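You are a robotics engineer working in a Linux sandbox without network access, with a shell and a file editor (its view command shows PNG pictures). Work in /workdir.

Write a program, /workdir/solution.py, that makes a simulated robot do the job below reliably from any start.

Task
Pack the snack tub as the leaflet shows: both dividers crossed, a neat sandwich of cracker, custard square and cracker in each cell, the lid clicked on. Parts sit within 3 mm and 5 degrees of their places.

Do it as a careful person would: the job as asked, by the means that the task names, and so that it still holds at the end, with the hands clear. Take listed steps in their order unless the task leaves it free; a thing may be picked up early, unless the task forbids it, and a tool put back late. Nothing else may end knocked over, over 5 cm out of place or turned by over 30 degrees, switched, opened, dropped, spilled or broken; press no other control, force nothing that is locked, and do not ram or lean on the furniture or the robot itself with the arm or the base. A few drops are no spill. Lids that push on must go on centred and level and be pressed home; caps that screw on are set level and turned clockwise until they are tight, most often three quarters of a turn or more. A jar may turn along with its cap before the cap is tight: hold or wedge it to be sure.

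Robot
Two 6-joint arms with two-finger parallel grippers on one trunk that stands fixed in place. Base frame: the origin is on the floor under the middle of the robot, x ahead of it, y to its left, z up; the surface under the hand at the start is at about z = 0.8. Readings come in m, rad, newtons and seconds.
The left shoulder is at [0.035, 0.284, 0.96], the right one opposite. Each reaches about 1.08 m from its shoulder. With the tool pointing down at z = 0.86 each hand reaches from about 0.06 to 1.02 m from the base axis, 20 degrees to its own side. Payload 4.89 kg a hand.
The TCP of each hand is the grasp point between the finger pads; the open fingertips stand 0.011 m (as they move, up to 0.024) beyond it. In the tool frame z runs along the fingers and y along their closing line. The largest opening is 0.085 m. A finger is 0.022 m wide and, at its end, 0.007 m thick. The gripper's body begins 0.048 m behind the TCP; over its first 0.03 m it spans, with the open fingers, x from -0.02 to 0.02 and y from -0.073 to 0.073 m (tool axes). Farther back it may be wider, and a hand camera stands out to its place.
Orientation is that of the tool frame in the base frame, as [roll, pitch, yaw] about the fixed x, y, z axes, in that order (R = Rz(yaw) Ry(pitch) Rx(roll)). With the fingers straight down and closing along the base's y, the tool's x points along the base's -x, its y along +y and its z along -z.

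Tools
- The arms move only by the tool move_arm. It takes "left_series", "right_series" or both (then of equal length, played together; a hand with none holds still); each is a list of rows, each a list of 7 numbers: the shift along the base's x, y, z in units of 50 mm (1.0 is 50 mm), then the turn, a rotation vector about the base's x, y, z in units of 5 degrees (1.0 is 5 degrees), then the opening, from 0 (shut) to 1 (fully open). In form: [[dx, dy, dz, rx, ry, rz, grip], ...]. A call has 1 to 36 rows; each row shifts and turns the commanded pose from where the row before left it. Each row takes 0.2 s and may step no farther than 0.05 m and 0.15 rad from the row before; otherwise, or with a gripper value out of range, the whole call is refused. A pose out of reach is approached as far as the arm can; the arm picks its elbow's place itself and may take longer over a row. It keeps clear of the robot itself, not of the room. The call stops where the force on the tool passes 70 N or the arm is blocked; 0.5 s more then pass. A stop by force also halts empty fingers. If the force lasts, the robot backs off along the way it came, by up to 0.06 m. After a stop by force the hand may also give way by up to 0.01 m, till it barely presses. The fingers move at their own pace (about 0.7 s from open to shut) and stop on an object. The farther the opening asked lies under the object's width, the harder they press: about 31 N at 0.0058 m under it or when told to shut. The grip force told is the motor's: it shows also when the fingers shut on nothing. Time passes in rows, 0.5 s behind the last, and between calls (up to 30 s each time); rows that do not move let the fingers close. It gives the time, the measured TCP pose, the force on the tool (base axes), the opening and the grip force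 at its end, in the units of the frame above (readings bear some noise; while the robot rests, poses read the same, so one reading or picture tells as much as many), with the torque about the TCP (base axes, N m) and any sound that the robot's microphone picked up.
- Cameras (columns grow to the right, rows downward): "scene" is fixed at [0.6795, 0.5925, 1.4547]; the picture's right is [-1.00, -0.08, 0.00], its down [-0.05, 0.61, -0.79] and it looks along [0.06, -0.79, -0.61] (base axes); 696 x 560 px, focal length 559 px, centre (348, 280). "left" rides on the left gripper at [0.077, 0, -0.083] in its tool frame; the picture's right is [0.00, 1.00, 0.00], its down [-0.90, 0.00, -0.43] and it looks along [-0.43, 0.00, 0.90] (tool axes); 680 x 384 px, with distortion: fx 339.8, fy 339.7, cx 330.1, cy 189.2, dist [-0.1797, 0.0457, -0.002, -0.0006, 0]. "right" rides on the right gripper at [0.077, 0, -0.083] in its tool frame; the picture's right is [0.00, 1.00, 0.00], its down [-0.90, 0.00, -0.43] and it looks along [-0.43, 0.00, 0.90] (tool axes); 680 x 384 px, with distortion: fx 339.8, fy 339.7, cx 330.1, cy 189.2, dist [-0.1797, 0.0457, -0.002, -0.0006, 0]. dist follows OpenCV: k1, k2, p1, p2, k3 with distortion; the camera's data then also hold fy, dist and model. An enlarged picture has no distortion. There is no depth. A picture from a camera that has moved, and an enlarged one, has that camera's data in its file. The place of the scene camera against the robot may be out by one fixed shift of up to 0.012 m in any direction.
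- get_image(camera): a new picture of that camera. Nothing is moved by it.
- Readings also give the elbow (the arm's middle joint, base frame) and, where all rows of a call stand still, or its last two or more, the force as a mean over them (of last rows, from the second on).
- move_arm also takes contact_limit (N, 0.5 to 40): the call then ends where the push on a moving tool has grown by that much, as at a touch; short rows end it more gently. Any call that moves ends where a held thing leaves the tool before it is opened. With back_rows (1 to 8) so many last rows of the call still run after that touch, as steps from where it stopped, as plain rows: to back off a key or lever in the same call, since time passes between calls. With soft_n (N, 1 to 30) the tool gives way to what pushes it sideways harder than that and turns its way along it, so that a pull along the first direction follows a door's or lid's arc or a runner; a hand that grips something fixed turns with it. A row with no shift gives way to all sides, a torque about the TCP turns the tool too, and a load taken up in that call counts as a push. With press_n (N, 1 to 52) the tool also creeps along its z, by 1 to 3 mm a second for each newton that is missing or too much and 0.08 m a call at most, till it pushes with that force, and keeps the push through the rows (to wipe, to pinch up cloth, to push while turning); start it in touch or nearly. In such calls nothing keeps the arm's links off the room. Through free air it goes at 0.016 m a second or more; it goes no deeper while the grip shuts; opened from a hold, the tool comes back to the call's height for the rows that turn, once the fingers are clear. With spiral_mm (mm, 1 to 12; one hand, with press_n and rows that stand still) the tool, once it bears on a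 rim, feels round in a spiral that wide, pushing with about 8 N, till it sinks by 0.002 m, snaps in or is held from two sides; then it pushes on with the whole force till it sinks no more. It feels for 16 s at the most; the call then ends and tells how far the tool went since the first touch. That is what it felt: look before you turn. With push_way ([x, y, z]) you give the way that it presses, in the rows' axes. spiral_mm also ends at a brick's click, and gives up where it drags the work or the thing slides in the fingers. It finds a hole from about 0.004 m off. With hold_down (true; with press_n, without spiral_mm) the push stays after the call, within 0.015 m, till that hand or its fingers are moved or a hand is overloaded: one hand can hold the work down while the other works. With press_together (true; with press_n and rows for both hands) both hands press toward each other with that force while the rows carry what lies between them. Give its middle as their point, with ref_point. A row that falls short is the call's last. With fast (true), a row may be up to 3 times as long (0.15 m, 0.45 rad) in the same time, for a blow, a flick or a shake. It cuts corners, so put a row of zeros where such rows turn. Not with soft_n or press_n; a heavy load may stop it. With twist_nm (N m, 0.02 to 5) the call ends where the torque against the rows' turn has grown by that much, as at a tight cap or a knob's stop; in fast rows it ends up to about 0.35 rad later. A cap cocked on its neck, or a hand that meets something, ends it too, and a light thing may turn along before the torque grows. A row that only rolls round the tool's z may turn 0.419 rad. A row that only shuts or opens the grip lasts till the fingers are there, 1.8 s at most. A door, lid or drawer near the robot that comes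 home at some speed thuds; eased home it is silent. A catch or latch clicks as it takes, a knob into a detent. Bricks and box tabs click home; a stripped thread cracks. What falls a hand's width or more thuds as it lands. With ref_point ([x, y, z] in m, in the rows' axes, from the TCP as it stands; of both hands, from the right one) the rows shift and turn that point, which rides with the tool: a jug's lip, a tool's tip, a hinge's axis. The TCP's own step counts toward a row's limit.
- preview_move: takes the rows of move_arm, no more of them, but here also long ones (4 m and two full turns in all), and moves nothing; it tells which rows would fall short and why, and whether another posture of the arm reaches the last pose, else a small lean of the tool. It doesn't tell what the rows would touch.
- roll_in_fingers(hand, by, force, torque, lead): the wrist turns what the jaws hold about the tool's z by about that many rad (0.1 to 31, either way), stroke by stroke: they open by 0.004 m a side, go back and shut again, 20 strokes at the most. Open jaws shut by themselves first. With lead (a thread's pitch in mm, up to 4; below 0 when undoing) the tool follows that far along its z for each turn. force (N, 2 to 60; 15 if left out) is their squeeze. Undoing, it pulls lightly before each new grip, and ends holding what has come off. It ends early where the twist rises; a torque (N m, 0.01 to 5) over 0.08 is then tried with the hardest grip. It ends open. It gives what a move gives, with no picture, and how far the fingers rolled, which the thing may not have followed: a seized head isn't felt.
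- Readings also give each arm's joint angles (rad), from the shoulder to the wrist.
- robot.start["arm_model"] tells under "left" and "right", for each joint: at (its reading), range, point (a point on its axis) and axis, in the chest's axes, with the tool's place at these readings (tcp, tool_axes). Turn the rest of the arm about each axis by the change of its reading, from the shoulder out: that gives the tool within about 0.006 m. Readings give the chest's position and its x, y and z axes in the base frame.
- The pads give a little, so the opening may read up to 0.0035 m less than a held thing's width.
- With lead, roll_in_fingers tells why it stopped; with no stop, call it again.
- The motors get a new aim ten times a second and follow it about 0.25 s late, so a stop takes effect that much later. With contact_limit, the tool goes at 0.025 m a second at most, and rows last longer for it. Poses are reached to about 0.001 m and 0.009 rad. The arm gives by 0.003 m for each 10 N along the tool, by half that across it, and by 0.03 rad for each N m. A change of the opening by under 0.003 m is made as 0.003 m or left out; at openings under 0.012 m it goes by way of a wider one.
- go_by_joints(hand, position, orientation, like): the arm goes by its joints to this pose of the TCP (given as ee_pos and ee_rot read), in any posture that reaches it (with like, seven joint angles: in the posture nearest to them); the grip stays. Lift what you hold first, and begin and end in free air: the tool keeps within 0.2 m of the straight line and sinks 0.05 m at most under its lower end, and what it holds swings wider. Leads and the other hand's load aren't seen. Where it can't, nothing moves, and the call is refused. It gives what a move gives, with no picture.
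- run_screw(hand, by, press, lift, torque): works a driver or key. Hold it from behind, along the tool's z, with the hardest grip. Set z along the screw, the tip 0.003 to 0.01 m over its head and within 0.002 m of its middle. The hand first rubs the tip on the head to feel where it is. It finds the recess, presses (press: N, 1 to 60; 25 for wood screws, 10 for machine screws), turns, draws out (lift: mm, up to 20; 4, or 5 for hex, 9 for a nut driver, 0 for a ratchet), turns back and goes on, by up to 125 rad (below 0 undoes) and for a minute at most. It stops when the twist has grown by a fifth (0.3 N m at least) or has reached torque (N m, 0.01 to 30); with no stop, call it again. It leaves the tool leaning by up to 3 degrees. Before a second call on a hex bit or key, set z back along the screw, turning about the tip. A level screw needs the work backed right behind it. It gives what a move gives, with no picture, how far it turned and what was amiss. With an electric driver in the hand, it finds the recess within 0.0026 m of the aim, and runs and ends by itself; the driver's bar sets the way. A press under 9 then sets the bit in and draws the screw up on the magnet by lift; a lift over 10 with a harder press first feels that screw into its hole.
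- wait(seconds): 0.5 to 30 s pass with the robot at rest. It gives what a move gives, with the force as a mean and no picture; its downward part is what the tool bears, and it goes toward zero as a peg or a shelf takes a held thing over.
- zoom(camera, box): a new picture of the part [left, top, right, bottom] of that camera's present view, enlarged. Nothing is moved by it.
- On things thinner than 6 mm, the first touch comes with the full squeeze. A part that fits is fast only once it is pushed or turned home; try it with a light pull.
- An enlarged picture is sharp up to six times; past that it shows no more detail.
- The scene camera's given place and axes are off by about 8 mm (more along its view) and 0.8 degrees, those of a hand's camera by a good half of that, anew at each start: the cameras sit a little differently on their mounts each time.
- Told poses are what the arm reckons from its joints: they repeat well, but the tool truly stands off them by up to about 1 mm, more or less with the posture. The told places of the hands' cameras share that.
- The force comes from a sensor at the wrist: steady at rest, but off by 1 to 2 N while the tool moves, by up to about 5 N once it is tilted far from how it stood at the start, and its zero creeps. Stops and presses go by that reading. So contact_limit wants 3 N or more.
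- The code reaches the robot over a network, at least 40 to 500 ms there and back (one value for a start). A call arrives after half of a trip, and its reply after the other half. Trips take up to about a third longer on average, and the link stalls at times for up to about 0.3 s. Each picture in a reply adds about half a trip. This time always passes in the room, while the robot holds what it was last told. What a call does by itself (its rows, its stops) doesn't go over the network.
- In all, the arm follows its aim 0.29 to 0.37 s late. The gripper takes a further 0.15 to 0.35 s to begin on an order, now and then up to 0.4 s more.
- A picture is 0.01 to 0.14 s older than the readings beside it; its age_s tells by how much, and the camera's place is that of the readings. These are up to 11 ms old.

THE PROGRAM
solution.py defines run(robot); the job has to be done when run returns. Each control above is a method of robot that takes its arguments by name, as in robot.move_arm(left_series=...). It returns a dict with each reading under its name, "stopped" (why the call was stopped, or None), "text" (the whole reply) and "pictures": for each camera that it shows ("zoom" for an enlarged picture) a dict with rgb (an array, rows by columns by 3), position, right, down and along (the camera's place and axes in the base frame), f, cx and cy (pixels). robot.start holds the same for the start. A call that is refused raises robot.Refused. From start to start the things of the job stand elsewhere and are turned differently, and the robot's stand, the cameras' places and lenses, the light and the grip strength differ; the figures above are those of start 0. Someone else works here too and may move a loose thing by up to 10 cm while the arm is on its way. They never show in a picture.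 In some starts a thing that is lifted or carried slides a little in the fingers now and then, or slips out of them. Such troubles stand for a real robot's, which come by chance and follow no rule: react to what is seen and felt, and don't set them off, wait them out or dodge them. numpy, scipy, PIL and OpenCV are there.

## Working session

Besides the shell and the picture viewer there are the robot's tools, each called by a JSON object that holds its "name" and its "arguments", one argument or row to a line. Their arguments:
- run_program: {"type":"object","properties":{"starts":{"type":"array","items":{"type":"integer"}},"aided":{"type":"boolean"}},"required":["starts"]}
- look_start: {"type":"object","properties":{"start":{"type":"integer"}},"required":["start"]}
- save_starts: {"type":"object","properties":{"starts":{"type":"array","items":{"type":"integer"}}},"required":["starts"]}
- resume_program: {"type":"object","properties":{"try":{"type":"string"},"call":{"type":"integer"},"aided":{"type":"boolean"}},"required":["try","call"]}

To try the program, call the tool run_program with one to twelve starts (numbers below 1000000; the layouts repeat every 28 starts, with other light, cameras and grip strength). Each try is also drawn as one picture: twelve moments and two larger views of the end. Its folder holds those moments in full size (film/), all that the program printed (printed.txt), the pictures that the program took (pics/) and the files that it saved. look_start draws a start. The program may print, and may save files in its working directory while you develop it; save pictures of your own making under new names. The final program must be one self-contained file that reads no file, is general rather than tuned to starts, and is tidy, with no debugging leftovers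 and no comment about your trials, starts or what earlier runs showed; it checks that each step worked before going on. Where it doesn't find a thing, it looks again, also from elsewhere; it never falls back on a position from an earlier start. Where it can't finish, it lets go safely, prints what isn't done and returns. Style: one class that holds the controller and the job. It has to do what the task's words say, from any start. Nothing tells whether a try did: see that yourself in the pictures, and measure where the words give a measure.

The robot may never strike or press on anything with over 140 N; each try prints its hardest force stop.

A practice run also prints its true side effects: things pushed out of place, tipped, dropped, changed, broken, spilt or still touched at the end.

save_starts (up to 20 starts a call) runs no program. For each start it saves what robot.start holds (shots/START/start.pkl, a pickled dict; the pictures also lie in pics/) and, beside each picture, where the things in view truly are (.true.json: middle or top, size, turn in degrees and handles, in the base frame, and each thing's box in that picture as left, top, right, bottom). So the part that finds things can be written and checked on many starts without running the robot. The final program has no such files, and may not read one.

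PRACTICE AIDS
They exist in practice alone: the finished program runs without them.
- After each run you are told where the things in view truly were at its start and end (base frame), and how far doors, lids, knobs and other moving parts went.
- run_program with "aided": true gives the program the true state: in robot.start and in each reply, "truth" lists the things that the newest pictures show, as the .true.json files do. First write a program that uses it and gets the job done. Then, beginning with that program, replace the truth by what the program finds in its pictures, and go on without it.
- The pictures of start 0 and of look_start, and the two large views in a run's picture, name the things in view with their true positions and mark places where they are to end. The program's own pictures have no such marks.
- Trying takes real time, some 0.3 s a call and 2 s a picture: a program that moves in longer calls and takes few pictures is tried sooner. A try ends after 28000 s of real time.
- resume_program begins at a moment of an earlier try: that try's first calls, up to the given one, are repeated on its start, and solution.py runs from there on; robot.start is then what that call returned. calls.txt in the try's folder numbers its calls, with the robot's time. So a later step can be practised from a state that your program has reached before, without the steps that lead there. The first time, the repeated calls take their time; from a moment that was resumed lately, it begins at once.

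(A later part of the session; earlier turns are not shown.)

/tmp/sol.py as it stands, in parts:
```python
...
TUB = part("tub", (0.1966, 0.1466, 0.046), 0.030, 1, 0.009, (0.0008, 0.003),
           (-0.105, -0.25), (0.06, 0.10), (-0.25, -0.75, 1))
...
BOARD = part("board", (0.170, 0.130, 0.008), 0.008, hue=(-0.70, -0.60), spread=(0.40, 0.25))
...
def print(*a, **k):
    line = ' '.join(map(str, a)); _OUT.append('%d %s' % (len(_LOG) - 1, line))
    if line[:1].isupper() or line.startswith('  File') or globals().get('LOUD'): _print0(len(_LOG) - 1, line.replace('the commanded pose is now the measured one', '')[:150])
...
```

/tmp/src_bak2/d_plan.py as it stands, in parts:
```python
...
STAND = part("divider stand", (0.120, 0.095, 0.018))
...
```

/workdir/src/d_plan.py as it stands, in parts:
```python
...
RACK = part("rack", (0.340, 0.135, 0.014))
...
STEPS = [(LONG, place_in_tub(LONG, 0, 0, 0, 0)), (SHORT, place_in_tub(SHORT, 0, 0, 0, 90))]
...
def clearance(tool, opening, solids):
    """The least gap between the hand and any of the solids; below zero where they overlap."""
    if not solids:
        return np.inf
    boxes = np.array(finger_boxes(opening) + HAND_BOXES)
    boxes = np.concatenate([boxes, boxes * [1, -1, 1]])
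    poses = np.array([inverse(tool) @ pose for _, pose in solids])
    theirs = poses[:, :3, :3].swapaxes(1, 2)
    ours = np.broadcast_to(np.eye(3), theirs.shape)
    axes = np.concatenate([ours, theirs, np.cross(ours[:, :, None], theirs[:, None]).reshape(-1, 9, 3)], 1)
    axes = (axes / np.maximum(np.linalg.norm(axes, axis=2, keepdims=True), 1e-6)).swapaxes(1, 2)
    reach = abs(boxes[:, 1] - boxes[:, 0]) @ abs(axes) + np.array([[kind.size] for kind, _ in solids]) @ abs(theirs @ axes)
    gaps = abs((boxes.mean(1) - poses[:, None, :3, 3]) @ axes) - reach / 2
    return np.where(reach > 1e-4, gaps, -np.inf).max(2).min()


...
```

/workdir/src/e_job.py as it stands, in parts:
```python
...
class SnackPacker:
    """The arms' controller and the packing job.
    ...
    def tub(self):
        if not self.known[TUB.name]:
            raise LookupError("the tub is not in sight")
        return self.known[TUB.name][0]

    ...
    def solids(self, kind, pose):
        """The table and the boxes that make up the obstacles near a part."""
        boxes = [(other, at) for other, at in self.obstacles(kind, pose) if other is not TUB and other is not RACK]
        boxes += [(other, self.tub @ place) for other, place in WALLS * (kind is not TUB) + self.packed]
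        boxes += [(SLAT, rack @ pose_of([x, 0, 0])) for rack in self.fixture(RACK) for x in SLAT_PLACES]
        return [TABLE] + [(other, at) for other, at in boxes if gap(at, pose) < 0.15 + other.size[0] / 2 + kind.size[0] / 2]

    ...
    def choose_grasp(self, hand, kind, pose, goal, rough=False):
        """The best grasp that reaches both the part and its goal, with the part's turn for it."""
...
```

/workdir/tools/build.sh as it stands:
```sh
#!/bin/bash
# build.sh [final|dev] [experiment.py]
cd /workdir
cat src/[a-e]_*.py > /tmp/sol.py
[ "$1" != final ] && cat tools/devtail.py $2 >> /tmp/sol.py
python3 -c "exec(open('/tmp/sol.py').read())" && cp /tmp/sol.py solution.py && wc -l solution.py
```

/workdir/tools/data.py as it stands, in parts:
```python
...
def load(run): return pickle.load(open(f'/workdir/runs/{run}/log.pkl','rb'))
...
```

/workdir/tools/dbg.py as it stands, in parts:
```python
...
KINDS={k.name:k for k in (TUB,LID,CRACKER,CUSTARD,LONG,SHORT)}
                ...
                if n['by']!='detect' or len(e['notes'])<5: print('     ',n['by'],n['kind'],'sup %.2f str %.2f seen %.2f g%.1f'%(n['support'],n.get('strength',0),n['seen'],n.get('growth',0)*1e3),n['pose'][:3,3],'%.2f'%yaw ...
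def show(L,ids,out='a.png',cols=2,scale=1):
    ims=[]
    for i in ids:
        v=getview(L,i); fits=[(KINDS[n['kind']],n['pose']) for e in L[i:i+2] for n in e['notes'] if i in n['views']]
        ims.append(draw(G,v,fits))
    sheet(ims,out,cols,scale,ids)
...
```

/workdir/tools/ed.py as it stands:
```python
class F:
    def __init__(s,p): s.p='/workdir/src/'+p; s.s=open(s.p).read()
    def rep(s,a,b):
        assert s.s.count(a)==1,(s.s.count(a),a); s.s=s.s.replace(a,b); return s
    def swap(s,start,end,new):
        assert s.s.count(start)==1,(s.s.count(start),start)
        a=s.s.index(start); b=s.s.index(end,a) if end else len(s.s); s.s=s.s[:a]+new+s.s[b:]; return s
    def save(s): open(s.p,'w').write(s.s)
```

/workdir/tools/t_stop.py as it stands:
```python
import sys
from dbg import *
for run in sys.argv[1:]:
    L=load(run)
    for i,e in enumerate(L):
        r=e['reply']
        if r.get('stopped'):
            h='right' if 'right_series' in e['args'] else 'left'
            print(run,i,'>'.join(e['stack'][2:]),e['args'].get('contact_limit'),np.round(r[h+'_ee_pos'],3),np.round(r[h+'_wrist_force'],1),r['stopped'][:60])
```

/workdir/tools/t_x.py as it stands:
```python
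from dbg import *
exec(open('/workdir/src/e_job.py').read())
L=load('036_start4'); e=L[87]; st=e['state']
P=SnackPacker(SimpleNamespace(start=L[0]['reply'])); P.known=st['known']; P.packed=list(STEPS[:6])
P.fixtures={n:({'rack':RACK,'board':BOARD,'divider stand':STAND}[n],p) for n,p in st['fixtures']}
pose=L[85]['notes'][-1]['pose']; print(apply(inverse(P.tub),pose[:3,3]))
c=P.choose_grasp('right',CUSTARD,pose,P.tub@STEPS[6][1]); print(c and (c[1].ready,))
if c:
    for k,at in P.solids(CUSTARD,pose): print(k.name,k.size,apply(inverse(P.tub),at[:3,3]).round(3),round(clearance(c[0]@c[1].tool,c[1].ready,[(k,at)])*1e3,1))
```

```bash
cd /workdir/tools; cat > /tmp/e2.py <<'E'
from ed import F
f=F('d_plan.py')
f.rep('''reshape(-1, 9, 3)], 1)
    axes = (axes / np.maximum(np.linalg.norm(axes, axis=2, keepdims=True), 1e-6)).swapaxes(1, 2)
''','''reshape(-1, 9, 3)], 1) + 1e-12
    axes = (axes / np.linalg.norm(axes, axis=2, keepdims=True)).swapaxes(1, 2)
''')
f.rep('''    gaps = abs((boxes.mean(1) - poses[:, None, :3, 3]) @ axes) - reach / 2
    return np.where(reach > 1e-4, gaps, -np.inf).max(2).min()
''','''    return (abs((boxes.mean(1) - poses[:, None, :3, 3]) @ axes) - reach / 2).max(2).min()
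''').save()
E
PYTHONPATH=. python3 /tmp/e2.py; python3 t_x.py
cat > t_grasp.py <<'E'
# offline: are normal grasps found at every pick of the logged runs?
from dbg import *
import sys
exec(open('/workdir/src/e_job.py').read())
for run in sys.argv[1:]:
    L=load(run); out=[]; n=0; seen=-9
    for i,e in enumerate(L):
        if e['call']=='get_image' and e['stack'][-2]=='pick' and not e['state']['load'] and i>seen+4:
            seen=i; st=e['state']; nt=[x for x in e['notes'] if x['by']=='pick']
            if not nt: continue
            kind=KINDS[nt[0]['kind']]; pose=nt[0]['prior']
            P=SnackPacker(SimpleNamespace(start=L[0]['reply'])); P.known=st['known']
            P.fixtures={n:({'rack':RACK,'board':BOARD,'divider stand':STAND}[n],p) for n,p in st['fixtures']}
            if kind is TUB: goal=pose
            else: goal=P.tub@[p for k,p in STEPS if k is kind][0]
            h=e['args']['camera']; c=P.choose_grasp(h,kind,pose,goal)
            out.append(kind.name[:2]+h[0]+(':%.1f'%(clearance(c[0]@c[1].tool,c[1].ready,P.solids(kind,pose))*1e3) if c else ':NONE@%d'%i))
    print(run,' '.join(out))
E
python3 t_grasp.py 026_start1 026_start4 026_start7 026_start9 028_start4 028_start3
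```

```text
[-0.0586  0.0357 -0.0082]
None
026_start1 
026_start4 
026_start7 
026_start9 
028_start4 
028_start3 
```

```bash
cd /workdir/tools; sed -i "s/e\['stack'\]\[-2\]=='pick'/'pick' in e['stack'][-3:]/" t_grasp.py; python3 t_grasp.py 026_start1 026_start4 026_start7 026_start9 028_start4 028_start3
```

```text
026_start1 tur:30.1 lor:6.1 shr:6.1 crr:11.1 crr:14.9 crr:9.6 crr:5.0 crr:3.5 crr:10.5 crr:10.7 cur:4.8 cur:4.9 cur:4.8 cur:10.6 cur:5.4 crr:11.0 crr:11.1 crr:14.1 crr:13.8 lil:18.7
026_start4 tur:30.1 lor:6.1 shr:6.1 crr:11.5 crr:11.2 crr:11.4 crr:12.0 cur:3.2 cur:3.6 cur:6.9 cur:2.4 crr:14.8 crr:11.6 crr:14.8 crr:14.9 lil:19.9
026_start7 tur:22.7 lor:6.1 shr:6.1 crr:14.1 crr:11.7 crr:14.1 crr:14.4 cur:4.7 cur:1.7 cur:3.9 cur:2.2 crr:11.4 crr:11.9 crr:14.7 crr:14.7 lil:NONE@819 lir:11.4
026_start9 lor:6.1 shr:6.1 crr:10.3 crr:11.7 crr:11.5 crr:11.2 cur:4.6 cur:4.6 cur:4.6 cur:4.0 crr:10.6 crr:10.5 crr:13.9 crr:13.6 lir:19.3
028_start4 tur:30.1 lor:6.1 shr:6.1 shr:6.1 crr:11.7 crr:0.7 crr:0.6 crr:11.2 crr:11.2 crr:2.2 crr:7.5 crr:0.3 cur:4.5 cur:4.5 cur:5.2 cur:3.7 cur:3.5 cur:2.4 cur:4.8 crr:11.5 crr:11.5 crr:1.3 crr:14.4 crr:4.7 crr:14.6 crr:10.1 lil:20.2
028_start3 tur:30.1 lor:6.1 shr:6.1 crr:12.7 crr:0.7 crr:0.7 crr:1.3
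```

```bash
cd /workdir/tools; sed -i "1s/.*/DROP=dict(kinds=('cracker','custard square','lid'),chance=0.6,near=0.6,seed=1)/" x_drop.py; ./build.sh dev /workdir/tools/x_drop.py; rm -rf /tmp/src_bak3; cp -r ../src /tmp/src_bak3
```

```text
1755 solution.py
```

{"name": "run_program", "arguments": {
  "starts": [1,3,6,12],
  "aided": true
}}

```text
start 1: the program ran to its end; ended at 4397 s after 1973 calls; force stops 0; side effects: eggshell was pushed out of place; picture: runs/037_start1/film.png
truly, at the start (base frame, m): snack tub middle [0.826, -0.005, 0.823], turned -91.0 degrees; long divider middle [0.862, -0.26, 0.823], turned -76.0 degrees; short divider middle [0.808, -0.273, 0.823], turned -76.0 degrees; plain cracker middle [0.601, 0.276, 0.817], turned -91.0 degrees; plain cracker middle [0.671, 0.273, 0.817], turned -91.0 degrees; custard square middle [0.665, -0.358, 0.805], turned -91.0 degrees; plain cracker middle [0.597, 0.186, 0.817], turned -93.0 degrees; plain cracker middle [0.667, 0.183, 0.817], turned -95.0 degrees; custard square middle [0.704, -0.236, 0.813], turned -90.0 degrees; plain cracker middle [0.594, 0.096, 0.817], turned -93.0 degrees; plain cracker middle [0.664, 0.093, 0.817], turned -95.0 degrees; custard square middle [0.573, -0.104, 0.813], turned -38.0 degrees; plain cracker middle [0.59, 0.006, 0.817], turned -90.0 degrees; plain cracker middle [0.66, 0.003, 0.817], turned -92.0 degrees; custard square middle [0.625, -0.218, 0.813], turned -79.0 degrees; snack tub lid middle [0.801, 0.238, 0.814], turned -94.0 degrees
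truly, at the end (base frame, m): snack tub middle [0.802, -0.022, 0.823], turned -93.0 degrees; long divider middle [0.802, -0.022, 0.819], turned -93.0 degrees; short divider middle [0.802, -0.022, 0.819], turned -3.0 degrees; plain cracker middle [0.763, -0.068, 0.823], turned 177.0 degrees; plain cracker middle [0.77, 0.029, 0.823], turned -94.0 degrees; custard square middle [0.764, -0.069, 0.815], turned -93.0 degrees; plain cracker middle [0.836, -0.073, 0.823], turned -3.0 degrees; plain cracker middle [0.769, 0.028, 0.807], turned -93.0 degrees; custard square middle [0.769, 0.029, 0.815], turned -93.0 degrees; plain cracker middle [0.835, -0.073, 0.807], turned -93.0 degrees; custard square middle [0.835, -0.072, 0.815], turned -3.0 degrees; plain cracker middle [0.764, -0.069, 0.807], turned -93.0 degrees; snack tub lid middle [0.802, -0.022, 0.852], turned -93.0 degrees; torn margarine pouch middle [0.696, -0.7, 0.804], its own corners [[0.778, -0.771, 0.802], [0.75, -0.617, 0.82], [0.62, -0.628, 0.802], [0.635, -0.789, 0.802]], 100% lying open
387 DROP 2 cracker [-49.  10.  38.]
387 Looking again: staged.
419 Nudge cracker False [-1.7  4.   0. ] 0 0
448 Looking again: the cracker doesn't sit right.
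561 DROP 4 cracker [-48. -27.  38.]
561 Looking again: staged.
593 Nudge cracker False [-1.  -8.1  0. ] 3 0
687 DROP 6 custard square [-49. -22.  41.]
687 Looking again: staged.
719 Nudge custard square False [ -0.8 -10.4  -0. ] 6 0
782 Stack cracker [-1.5 -8.3 -0.8]
784 Nudge cracker False [1.9 8.2 0. ] -5 0
823 Stack cracker [-0.2 -0.8 -0.2]
827 Looking again: the custard square doesn't sit right.
908 DROP 7 custard square [ 48. -69.  41.]
908 Looking again: staged.
1030 DROP 8 custard square [-49. -95.  40.]
1030 Looking again: staged.
1090 Looking again: the fingers closed to 50 mm on the custard square.
1198 DROP 9 custard square [  98. -123.   40.]
1198 Looking again: staged.
1319 DROP 11 cracker [48. 12. 38.]
1319 Looking again: staged.
1404 DROP 12 cracker [-49. -41.  38.]
1404 Looking again: staged.
1470 Looking again: no cracker is where one was seen.
1508 Looking again: the cracker has moved.
1546 Looking again: the cracker has moved.
1584 Looking again: the arm was stopped: stopped in row 8 (right hand): the force on the tool changed by as much as was asked; the commanded pose now lies 
1622 Looking again: the cracker has moved.
1660 Looking again: the cracker has moved.
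1698 Looking again: the arm was stopped: stopped in row 9 (right hand): the force on the tool changed by as much as was asked; the commanded pose now lies 
1803 DROP 13 cracker [ -85. -161.   38.]
1803 Looking again: staged.
1889 DROP 14 lid [-96.  -6.  41.]
1889 Looking again: staged.
1972 Lid off [ 0.5 -0.5 -0.4] 0.0
1973 The tub is packed and its lid is on.

start 3: the program ran to its end; ended at 1569 s after 848 calls; force stops 0; side effects: none; picture: runs/037_start3/film.png
truly, at the start (base frame, m): snack tub middle [0.935, -0.117, 0.823], turned -87.0 degrees; long divider middle [0.953, -0.359, 0.823], turned -99.0 degrees; short divider middle [0.898, -0.35, 0.823], turned -99.0 degrees; plain cracker middle [0.685, 0.2, 0.817], turned -84.0 degrees; plain cracker middle [0.754, 0.205, 0.817], turned -84.0 degrees; custard square middle [0.778, -0.199, 0.813], turned 149.0 degrees; plain cracker middle [0.691, 0.11, 0.817], turned -87.0 degrees; plain cracker middle [0.761, 0.115, 0.817], turned -88.0 degrees; custard square middle [0.689, -0.338, 0.813], turned 27.0 degrees; plain cracker middle [0.697, 0.021, 0.817], turned -86.0 degrees; plain cracker middle [0.767, 0.025, 0.817], turned -88.0 degrees; custard square middle [0.674, -0.194, 0.813], turned -176.0 degrees; plain cracker middle [0.704, -0.069, 0.817], turned -83.0 degrees; plain cracker middle [0.773, -0.064, 0.817], turned -85.0 degrees; custard square middle [0.812, -0.494, 0.805], turned -142.0 degrees; snack tub lid middle [0.919, 0.136, 0.814], turned -84.0 degrees
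truly, at the end (base frame, m): snack tub middle [0.905, -0.137, 0.823], turned -88.0 degrees; long divider middle [0.905, -0.137, 0.819], turned -88.0 degrees; short divider middle [0.905, -0.137, 0.819], turned 2.0 degrees; plain cracker middle [0.685, 0.2, 0.817], turned -84.0 degrees; plain cracker middle [0.754, 0.205, 0.817], turned -84.0 degrees; custard square middle [0.736, -0.079, 0.819], turned 1.0 degrees; plain cracker middle [0.691, 0.11, 0.817], turned -87.0 degrees; plain cracker middle [0.761, 0.115, 0.817], turned -88.0 degrees; custard square middle [0.689, -0.338, 0.813], turned 27.0 degrees; plain cracker middle [0.871, -0.186, 0.807], turned -89.0 degrees; plain cracker middle [0.941, -0.184, 0.807], turned -89.0 degrees; custard square middle [0.674, -0.194, 0.813], turned -176.0 degrees; plain cracker middle [0.869, -0.089, 0.807], turned -88.0 degrees; plain cracker middle [0.94, -0.088, 0.807], turned -88.0 degrees; custard square middle [0.812, -0.494, 0.805], turned -142.0 degrees; snack tub lid middle [0.919, 0.136, 0.814], turned -84.0 degrees
55 Looking again: the tub is not in sight.
518 DROP 6 custard square [-49.  19.  40.]
518 Looking again: staged.
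550 Nudge custard square False [-4.2 -6.2 -0. ] 0 0
601 Stack cracker [-5.3 -2.5  0.6]
603 Nudge cracker False [ 5.2  2.7 -0. ] 0 0
632 Stack cracker [ 0.1 -0.3  0.2]
636 Looking again: the custard square doesn't sit right.
677 Looking again: the arm was stopped: stopped in row 7 (right hand): the held thing left the tool; .
695 Looking again: the tub is not in sight.
713 Looking again: the tub is not in sight.
731 Looking again: the tub is not in sight.
749 Looking again: the tub is not in sight.
767 Looking again: the tub is not in sight.
785 Looking again: the tub is not in sight.
803 Looking again: the tub is not in sight.
821 Looking again: the tub is not in sight.
839 Looking again: the tub is not in sight.
848 Stopped: the custard square could not be put in its place. Not packed: custard square, custard square, custard square, custard square, cracker, cracke

start 6: the program ran to its end; ended at 2752 s after 1282 calls; force stops 0; side effects: none; picture: runs/037_start6/film.png
truly, at the start (base frame, m): snack tub middle [0.864, -0.09, 0.823], turned -90.0 degrees; long divider middle [0.923, -0.32, 0.823], turned -63.0 degrees; short divider middle [0.873, -0.345, 0.823], turned -63.0 degrees; plain cracker middle [0.65, 0.273, 0.817], turned -92.0 degrees; plain cracker middle [0.719, 0.268, 0.817], turned -92.0 degrees; custard square middle [0.73, -0.154, 0.813], turned -33.0 degrees; plain cracker middle [0.644, 0.183, 0.817], turned -95.0 degrees; plain cracker middle [0.714, 0.179, 0.817], turned -96.0 degrees; custard square middle [0.739, -0.329, 0.813], turned 28.0 degrees; plain cracker middle [0.638, 0.093, 0.817], turned -94.0 degrees; plain cracker middle [0.708, 0.089, 0.817], turned -96.0 degrees; custard square middle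 [0.615, -0.196, 0.812], turned -174.0 degrees; plain cracker middle [0.632, 0.003, 0.817], turned -91.0 degrees; plain cracker middle [0.702, -0.001, 0.817], turned -93.0 degrees; custard square middle [0.654, -0.276, 0.813], turned -92.0 degrees; snack tub lid middle [0.866, 0.201, 0.814], turned -93.0 degrees
truly, at the end (base frame, m): snack tub middle [0.856, -0.097, 0.823], turned -71.0 degrees; plain cracker middle [0.807, -0.063, 0.823], turned -71.0 degrees; custard square middle [0.873, -0.039, 0.815], turned -72.0 degrees; plain cracker middle [0.835, -0.154, 0.807], turned -70.0 degrees; plain cracker middle [0.805, -0.063, 0.807], turned -70.0 degrees; plain cracker middle [0.874, -0.04, 0.807], turned -71.0 degrees; custard square middle [0.805, -0.062, 0.815], turned -161.0 degrees; snack tub lid middle [0.856, -0.097, 0.852], turned -70.0 degrees; custard board middle [0.688, -0.229, 0.804], turned -90.0 degrees
343 DROP 2 cracker [-48.  37.  38.]
343 Looking again: staged.
375 Nudge cracker False [ 4.4 -4.   0. ] 0 0
485 DROP 5 cracker [ 49. -38.  38.]
485 Looking again: staged.
517 Nudge cracker False [ 1.4 -7.   0. ] 6 0
606 DROP 7 custard square [48. -1. 42.]
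606 Looking again: staged.
707 DROP 8 custard square [ -37. -132.   41.]
707 Looking again: staged.
743 Looking again: the fingers met something on their way to the custard square.
825 DROP 9 custard square [ 49. -93.  45.]
825 Looking again: staged.
910 DROP 10 cracker [-49. -68.  38.]
910 Looking again: staged.
991 DROP 11 cracker [ -42. -123.   37.]
991 Looking again: staged.
1113 DROP 13 cracker [  28. -123.   38.]
1113 Looking again: staged.
1281 Lid off [ 1.9 -0.7  0.7] 0.0
1282 The tub is packed and its lid is on.

start 12: the program ran to its end; ended at 3687 s after 1764 calls; force stops 0; side effects: none; picture: runs/037_start12/film.png
truly, at the start (base frame, m): snack tub middle [0.924, -0.18, 0.823], turned 97.0 degrees; long divider middle [0.906, -0.4, 0.823], turned -85.0 degrees; short divider middle [0.85, -0.404, 0.823], turned -85.0 degrees; plain cracker middle [0.682, 0.103, 0.817], turned -89.0 degrees; plain cracker middle [0.752, 0.102, 0.817], turned -89.0 degrees; custard square middle [0.771, -0.526, 0.805], turned -173.0 degrees; plain cracker middle [0.681, 0.013, 0.817], turned -91.0 degrees; plain cracker middle [0.751, 0.012, 0.817], turned -92.0 degrees; custard square middle [0.74, -0.257, 0.813], turned 98.0 degrees; plain cracker middle [0.681, -0.077, 0.817], turned -91.0 degrees; plain cracker middle [0.751, -0.078, 0.817], turned -92.0 degrees; custard square middle [0.679, -0.35, 0.813], turned 144.0 degrees; plain cracker middle [0.681, -0.167, 0.817], turned -88.0 degrees; plain cracker middle [0.751, -0.168, 0.817], turned -89.0 degrees; custard square middle [0.676, -0.516, 0.805], turned -22.0 degrees; snack tub lid middle [0.936, 0.074, 0.814], turned -95.0 degrees
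truly, at the end (base frame, m): snack tub middle [0.888, -0.206, 0.823], turned 102.0 degrees; long divider middle [0.887, -0.206, 0.819], turned -78.0 degrees; short divider middle [0.887, -0.206, 0.819], turned 12.0 degrees; plain cracker middle [0.863, -0.26, 0.823], turned 12.0 degrees; plain cracker middle [0.841, -0.166, 0.823], turned -79.0 degrees; custard square middle [0.842, -0.165, 0.815], turned -168.0 degrees; plain cracker middle [0.932, -0.245, 0.823], turned -78.0 degrees; plain cracker middle [0.913, -0.149, 0.823], turned -78.0 degrees; plain cracker middle [0.841, -0.166, 0.807], turned -77.0 degrees; plain cracker middle [0.911, -0.151, 0.807], turned -78.0 degrees; custard square middle [0.911, -0.149, 0.815], turned 102.0 degrees; plain cracker middle [0.863, -0.259, 0.807], turned -77.0 degrees; custard square middle [0.863, -0.26, 0.815], turned 12.0 degrees; snack tub lid middle [0.888, -0.206, 0.852], turned -78.0 degrees; custard board middle [0.733, -0.321, 0.804], turned -88.0 degrees
341 DROP 2 cracker [-49. -16.  38.]
341 Looking again: staged.
446 DROP 3 cracker [ 49. -29.  38.]
446 Looking again: staged.
478 Nudge cracker False [-0.4  3.5 -0. ] -5 0
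505 Looking again: the cracker doesn't sit right.
541 Looking again: the fingers met something on their way to the cracker.
615 DROP 4 cracker [-48. -24.  38.]
615 Looking again: staged.
647 Nudge cracker False [  1.7 -13.4  -0. ] -4 0
710 DROP 5 cracker [   9. -146.   38.]
710 Looking again: staged.
787 DROP 6 custard square [-48.  40.  40.]
787 Looking again: staged.
868 DROP 7 custard square [ 49. -30.  40.]
868 Looking again: staged.
947 DROP 8 custard square [-48. -26.  40.]
947 Looking again: staged.
991 DROP 9 custard square [ 49. -70.  41.]
991 Looking again: staged.
1097 DROP 10 cracker [-48.   8.  38.]
1097 Looking again: staged.
1203 Looking again: the cracker doesn't sit right.
1247 DROP 12 cracker [-48. -59.  38.]
1247 Looking again: staged.
1332 DROP 13 cracker [ -15. -125.   38.]
1332 Looking again: staged.
1473 Looking again: the lid hasn't clicked on.
1685 Looking again: the lid doesn't nest on the tub.
1763 Lid off [0.9 0.1 1.6] 0.0
1764 The tub is packed and its lid is on.
```

View /workdir/runs/037_start1/film.png

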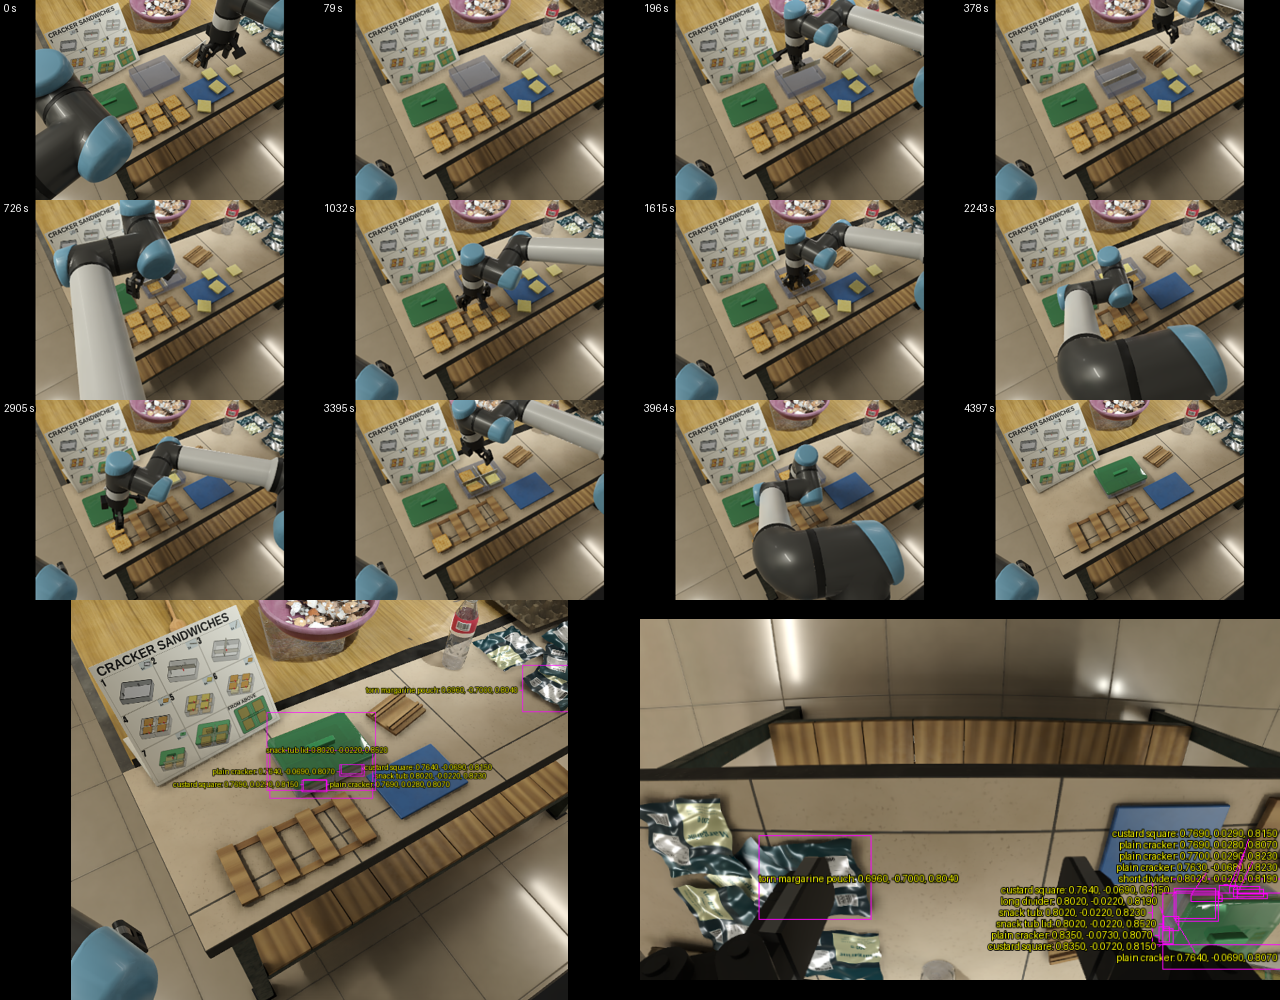

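```bash
cd /workdir/tools; python3 - <<'E'
from dbg import *
L=load('037_start1'); last={}
for i,e in enumerate(L):
    for t in (e['reply'].get('truth') or []):
        if t['name'] not in ('snack tub','snack tub lid','plain cracker','custard square','long divider','short divider'):
            c=np.array(t['centre']); l=last.setdefault(t['name'],[])
            if not l or min(np.linalg.norm(c-o) for o in l)>0.004: print(i,e.get('stack',[])[-4:-2],t['name'],c,t['size']); l.append(c)
E
```

```text
28 ['calibrate', 'scan'] sandwich leaflet [1.037 0.175 0.924] [0.34, 0.183, 0.248]
28 ['calibrate', 'scan'] slatted trivet [0.631 0.14  0.807] [0.306, 0.132, 0.014]Traceback (most recent call last):
  File "<stdin>", line 7, in <module>
KeyError: 'size'
```

```bash
cd /workdir/tools; python3 - <<'E'
from dbg import *
L=load('037_start1'); last={}
for i,e in enumerate(L):
    for t in (e['reply'].get('truth') or []):
        if t['name'] not in ('snack tub','snack tub lid','plain cracker','custard square','long divider','short divider'):
            c=np.array(t.get('centre',t.get('top',[0,0,0]))); l=last.setdefault(t['name'],[])
            if not l or min(np.linalg.norm(c-o) for o in l)>0.004: print(i,e.get('stack',[])[-4:-2],t['name'],c,t.get('size')); l.append(c)
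P=np.array([e['reply']['right_ee_pos'] for e in L]); print(P.max(0),P.min(0))
P=np.array([e['reply']['left_ee_pos'] for e in L]); print(P.max(0),P.min(0))
E
ls ../runs/037_start1; ls ../runs/037_start1/film; grep -ai egg ../runs/*/printed.txt ../runs/*/*.json 2>/dev/null | head
```

```text
28 ['calibrate', 'scan'] sandwich leaflet [1.037 0.175 0.924] [0.34, 0.183, 0.248]
28 ['calibrate', 'scan'] slatted trivet [0.631 0.14  0.807] [0.306, 0.132, 0.014]
47 ['take_turn', 'park'] torn margarine pouch [ 0.696 -0.7    0.804] None
48 ['survey', 'scan'] custard board [ 0.638 -0.18   0.804] [0.19, 0.136, 0.008]
51 ['survey', 'scan'] divider holder [ 0.835 -0.267  0.808] [0.12, 0.1, 0.016]
52 ['survey', 'scan'] small water bottle [ 0.908 -0.517  0.906] [0.062, 0.062, 0.213]
53 ['survey', 'scan'] lid [ 0.908 -0.517  1.008] [0.033, 0.033, 0.016]
79 ['locate', 'look_round'] eggshell [ 1.094 -0.297  0.883] [0.053, 0.026, 0.014]
1431 ['locate', 'look_round'] eggshell [ 1.111 -0.31   0.884] [0.053, 0.026, 0.014]
1433 ['locate', 'look_round'] used tissue [ 1.147 -0.219  0.865] None
1452 ['locate', 'look_round'] eggshell [ 1.094 -0.293  0.884] [0.039, 0.027, 0.007]
calls.txt
film
film.png
log.pkl
out.txt
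pics
printed.txt
solution.py
00_0s.png
01_79s.png
02_196s.png
03_378s.png
04_726s.png
05_1032s.png
06_1615s.png
07_2243s.png
08_2905s.png
09_3395s.png
10_3964s.png
11_4397s.pngTraceback (most recent call last):
  File "<stdin>", line 8, in <module>
KeyError: 'right_ee_pos'
```

```bash
cd /workdir/tools; python3 dbg.py 037_start1 list 1426 1472 | grep -v "^      " | cut -c1-130; grep -a "^14[0-9][0-9] \|^1[56]" ../runs/037_start1/out.txt | cut -c1-140; python3 dbg.py 037_start1 show 1431 1433 1435 1437
```

```text
1426 IMG look_round/_look
1427 look_round/travel/move 2 [ 0.8091 -0.0273  0.9586] F [-0.8, -0.7, -0.1] w 85.3 0.1N 
1428 IMG look_round/_look
1429 look_round/travel/move 25 [ 0.7989 -0.0134  0.9584] F [-0.8, -0.5, 0.8] w 85.3 0.0N 
1430 IMG look_round/_look
1431 look_round/travel/move 14 [ 1.0277 -0.2501  0.8803] F [-4.7, 0.0, 4.4] w 85.3 0.1N 
1432 IMG look_round/_look
1433 look_round/travel/move 10 [ 1.0185 -0.2195  0.8749] F [0.2, -0.6, 2.2] w 85.3 0.1N 
1434 IMG look_round/_look
1435 look_round/travel/move 6 [ 0.9818 -0.2036  0.9188] F [0.2, -0.6, 0.5] w 85.3 0.0N 
1436 IMG look_round/_look
1437 look_round/travel/move 9 [ 0.9967 -0.2402  0.9187] F [-0.6, 0.3, 1.0] w 85.3 0.0N 
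1438 IMG look_round/_look
1439 look_round/travel/move 9 [ 0.9951 -0.278   0.9188] F [-1.2, -1.0, 0.1] w 85.3 0.1N 
1440 IMG look_round/_look
1441 look_round/travel/move 6 [ 1.0266 -0.2492  0.8798] F [-2.8, -1.5, 4.5] w 85.3 0.0N 
1442 IMG look_round/_look
1443 look_round/travel/move 10 [ 1.0191 -0.2206  0.8758] F [0.1, -0.1, 2.2] w 85.3 0.2N 
1444 IMG look_round/_look
1445 look_round/travel/move 6 [ 0.9805 -0.2043  0.9189] F [0.7, -0.4, 1.1] w 85.3 0.1N 
1446 IMG look_round/_look
1447 look_round/travel/move 9 [ 0.9976 -0.2395  0.9185] F [-0.2, -0.5, 1.5] w 85.3 0.1N 
1448 IMG look_round/_look
1449 look_round/travel/move 9 [ 0.9953 -0.2779  0.919 ] F [-0.7, -0.4, 0.6] w 85.3 0.1N 
1450 IMG look_round/_look
1451 look_round/travel/move 6 [ 0.9645 -0.2888  0.9959] F [-0.2, -0.3, -0.1] w 85.3 0.0N 
1452 IMG look_round/_look
1453 look_round/travel/move 10 [ 0.9491 -0.2063  0.9959] F [0.3, -0.5, 1.3] w 85.3 0.0N 
1454 IMG look_round/_look
1455 look_round/travel/move 6 [ 0.9802 -0.2043  0.9187] F [-0.3, -0.1, 1.3] w 85.3 0.1N 
1456 IMG look_round/_look
1457 look_round/travel/move 9 [ 0.9972 -0.2391  0.9191] F [-0.7, -0.2, 1.9] w 85.3 0.0N 
1458 IMG look_round/_look
1459 look_round/travel/move 9 [ 0.9942 -0.2787  0.9176] F [-0.6, -0.7, 1.0] w 85.3 0.1N 
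1460 IMG look_round/_look
1461 look_round/travel/move 6 [ 1.0265 -0.2486  0.8797] F [-2.8, -1.3, 4.5] w 85.3 0.0N 
1462 IMG look_round/_look
1463 look_round/travel/move 10 [ 1.0206 -0.2209  0.8755] F [-0.3, -1.0, 1.9] w 85.3 0.0N 
1464 IMG look_round/_look
1465 look_round/travel/move 6 [ 0.9805 -0.2046  0.9188] F [-0.3, -0.4, 1.3] w 85.3 0.0N 
1466 IMG look_round/_look
1467 look_round/travel/move 9 [ 0.9969 -0.2392  0.9185] F [-1.3, 0.1, 1.5] w 85.3 0.1N 
1468 IMG look_round/_look
1469 look_round/travel/move 9 [ 0.995  -0.2782  0.9189] F [-0.8, -0.6, 1.8] w 85.3 0.1N 
1470 IMG look_round/_look
1471 empty_hands/let_go/set_opening 1 [ 0.9949 -0.2781  0.919 ] F [-1.2, -0.6, 1.8] w 85.3 0.0N 
1404 DROP 12 cracker [-49. -41.  38.]
1404 Looking again: staged.
1440   fallen? cracker (array([ 0.9563, -0.3227,  0.9381]), 63, np.float64(0.49))
1450   fallen? cracker (array([ 0.9831, -0.3003,  0.9177]), 88, np.float64(0.19))
1460   fallen? cracker (array([ 1.0003, -0.3379,  0.9557]), 81, np.float64(0.2))
1470   fallen? cracker (array([ 0.9874, -0.3104,  0.931 ]), 85, np.float64(0.34))
1470 Looking again: no cracker is where one was seen.
1496 cracker [-0.0485 -0.036 ] off [-12.4   1.2  14.3] 0.7 30.9 tub moved [ 0.2 -0.1]
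1506   fallen? cracker (array([0.7355, 0.0324, 0.8796]), 82, np.float64(0.31))
1508 Looking again: the cracker has moved.
1544   fallen? cracker (array([0.7341, 0.0322, 0.8795]), 86, np.float64(0.29))
1546 Looking again: the cracker has moved.
1582   fallen? cracker (array([0.7401, 0.0312, 0.8779]), 75, np.float64(0.35))
1584 Looking again: the arm was stopped: stopped in row 8 (right hand): the force on the tool changed by as much as was asked; the commanded
1620   fallen? cracker (array([0.735 , 0.0318, 0.879 ]), 84, np.float64(0.28))
1622 Looking again: the cracker has moved.
1658   fallen? cracker (array([0.7393, 0.0317, 0.8785]), 76, np.float64(0.31))
1660 Looking again: the cracker has moved.
1686 cracker [-0.0485 -0.036 ] off [-11.3   1.4  14.7] -0.2 26.2 tub moved [-0.2 -0.2]
1696   fallen? cracker (array([0.7399, 0.0322, 0.8781]), 74, np.float64(0.39))
1698 Looking again: the arm was stopped: stopped in row 9 (right hand): the force on the tool changed by as much as was asked; the commandedTraceback (most recent call last):
  File "/workdir/tools/dbg.py", line 45, in <module>
    else: show(L,n)
          ~~~~^^^^^
  File "/workdir/tools/dbg.py", line 30, in show
    v=getview(L,i); fits=[(KINDS[n['kind']],n['pose']) for e in L[i:i+2] for n in e['notes'] if i in n['views']]
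  File "/workdir/tools/dbg.py", line 8, in getview
    e=L[i]; st=e['state']; h=e['args']['camera']
               ~^^^^^^^^^
KeyError: 'state'
```

View /workdir/view/a.png

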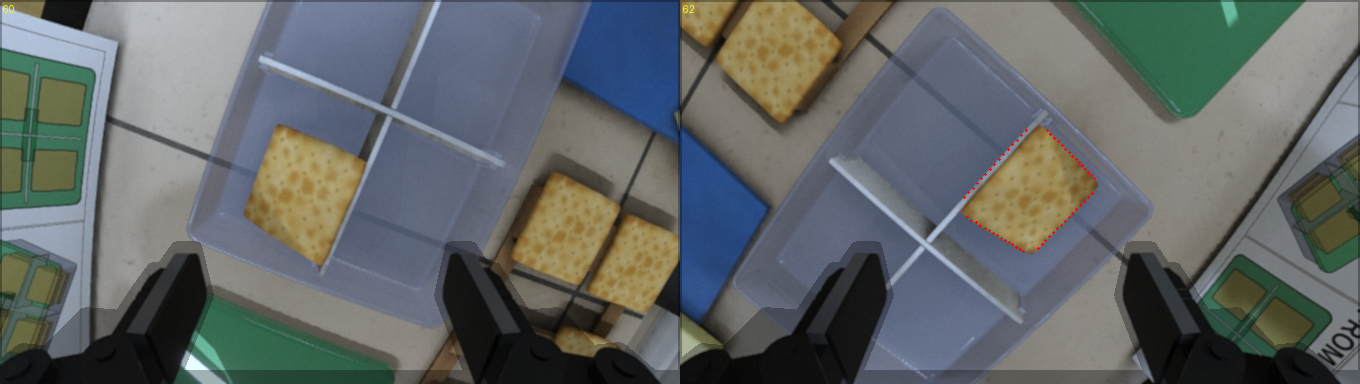

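```bash
cd /workdir/tools; sed -i "s/^def show(L,ids,out='a.png',cols=2,scale=1):/def show(L,ids,out='a.png',cols=2,scale=1):\n    ids=[next(j for j in range(i,len(L)) if 'state' in L[j]) for i in ids]/" dbg.py; python3 dbg.py 037_start1 fits 1497 1509 | grep -v "search_fallen\|fit_loose" | cut -c1-130 | tail; python3 t_stop.py 037_start1 | cut -c1-110; python3 dbg.py 037_start1 show 1418 1432 1498 1500 1506 1508
```

```text
1498 IMG look_round/_look
1500 IMG look_round/_look
      locate cracker sup 0.53 str 0.44 seen 1.00 g0.1 [0.7524 0.0325 0.821 ] -3.48 err [ -4.6   0.5 -16. ] y-0 t11/28
1502 IMG look_round/_look
1504 IMG look_round/_look
1506 IMG look_round/_look
1508 IMG pick/_look
      pick cracker sup 0.35 str 0.25 seen 1.00 g0.0 [0.7525 0.0341 0.821 ] 86.56 err [ -4.5   2.1 -16. ] y-0 t11/28
037_start1 901 fetch>pick>grip>set_opening None [0.59  0.008 0.834] [ 0.  -1.3  0.7] stopped in row 1 (right h
037_start1 984 fetch>pick>grip>set_opening None [ 0.573 -0.104  0.828] [-0.6 -0.3  0.6] stopped in row 1 (righ
037_start1 1023 fetch>pick>grip>set_opening None [0.591 0.007 0.834] [ 0.4 -0.2  0.8] stopped in row 1 (right 
037_start1 1075 fetch>move_to_rack>pick>grip>set_opening None [0.678 0.044 0.841] [2.2 0.2 0.9] stopped in row
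037_start1 1132 fetch>move_to_rack>pick>grip>set_opening None [0.712 0.048 0.833] [2.8 0.2 0.1] stopped in row
037_start1 1154 fetch>pick>grip>set_opening None [0.59  0.008 0.835] [-0.3 -0.8  0.8] stopped in row 1 (right 
037_start1 1191 fetch>pick>grip>set_opening None [ 0.666 -0.357  0.82 ] [ 0.3 -0.7  0.7] stopped in row 1 (rig
037_start1 1236 fetch>pick>grip>set_opening None [ 0.671 -0.125  0.829] [-0.2 -0.9  1.3] stopped in row 1 (rig
037_start1 1584 fetch>sort_out>nudge>move 4 [0.753 0.032 0.872] [1.  0.  1.6] stopped in row 8 (right hand): t
037_start1 1698 fetch>sort_out>nudge>move 4 [0.754 0.032 0.871] [-0.1 -0.2  1.2] stopped in row 9 (right hand)
```

View /workdir/view/a.png

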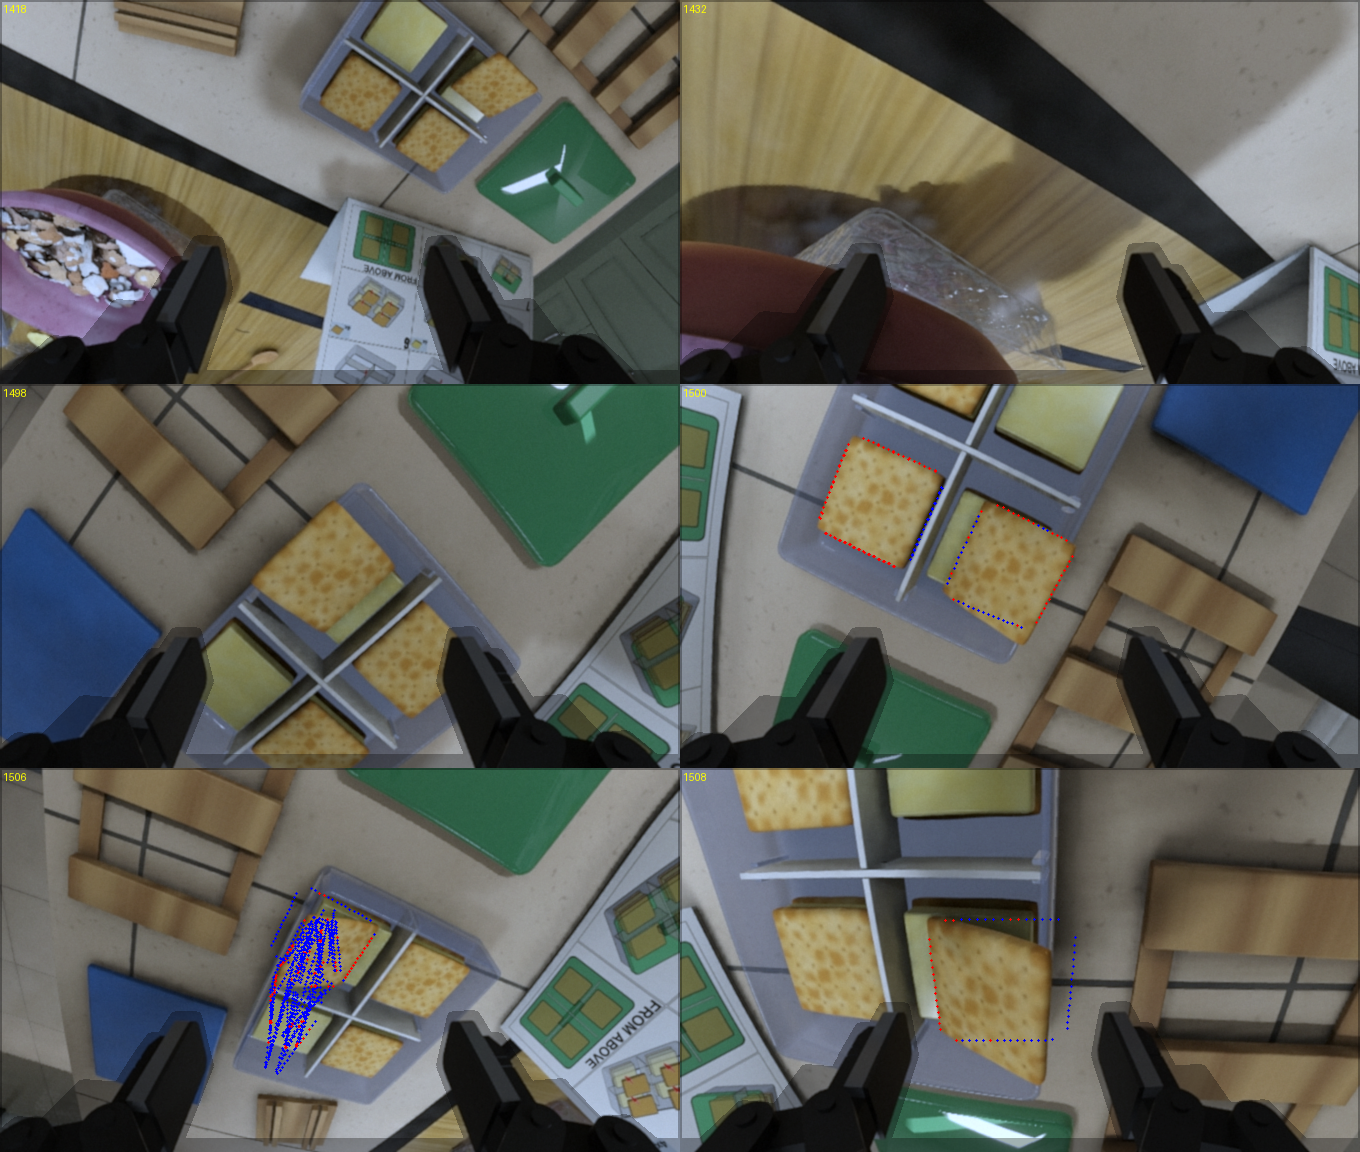

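```bash
cd /workdir/tools; cat surveys.py; cat t_sur.py; ls -la /tmp/surveys.pkl; df -h /workdir | tail -1; du -sh ../runs
```

```text
"""collects all logged surveys into one pickle"""
from dbg import *
import os
out=[]
for run in sorted(os.listdir('../runs')):
    if run<'018' or not os.path.exists(f'../runs/{run}/log.pkl'): continue
    L=load(run); ids=[i for i,e in enumerate(L) if 'state' in e and 'scan' in e['stack'] and 'calibrate' not in e['stack']]
    seen=0
    for k in range(0,len(ids)-5,6):
        S=ids[k:k+6]
        if L[S[0]]['state']['seat'] is None or np.allclose(L[S[0]]['state']['seat'],np.eye(4)): continue
        T=[]
        for i in S:
            for t in L[i]['reply'].get('truth') or []:
                if not any(o['name']==t['name'] and np.linalg.norm(np.subtract(o['centre'],t['centre']))<0.003 for o in T): T.append(t)
        if not T: continue
        seen+=1
        if seen>3: break
        out.append(dict(run=run,at=S[-1],L={i:{k:L[i][k] for k in ('state','args','reply')} for i in S},truth=T))
pickle.dump(out,open('/tmp/surveys.pkl','wb')); print(len(out))
from dbg import *
S=pickle.load(open('/tmp/surveys.pkl','rb')); BENCH=(np.array([0.45,-0.80]),np.array([1.08,0.45]))
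def one(s):
    views=[getview(s['L'],i) for i in s['L']]; line=s['run']+' %d'%s['at']
    def true(kind): return [t for t in s['truth'] if t['name']==TN.get(kind.name,kind.name)]
    for kind in (TUB,LONG,SHORT):
        T=true(kind)[0]; c=np.array(T['centre']); line+=' |'+kind.name[:2]
        if kind.thin and c[2]<0.821: line+=' in'; continue
        for sc,p in propose(views,kind,kind.top,*BENCH,0.1 if kind is TUB else 0.4)[:3]:
            sh=[v for v in views if in_sight(v,kind,p)>0.4] or views
            f=fit_pose(sh,kind,p,LEVEL,0.04 if kind is TUB else 0.012,2 if kind.thin else 8)
            line+=' %s%.2f/%.2f'%('*' if np.linalg.norm(f.pose[:2,3]-c[:2])<0.012 else '',sc,f.support)
            if kind is TUB: break
        for v in views: hide_part(v,kind,flat_pose(*c,T['yaw']),4 if kind is TUB else 3)
    return line
if __name__=='__main__':
    from multiprocessing import Pool
    for l in Pool(2).imap(one,S): print(l)
-rw-r--r-- 1 agent agent 226566534 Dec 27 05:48 /tmp/surveys.pkl
/dev/vda        252G   11G   71G  14% /
8.9G	../runs
```

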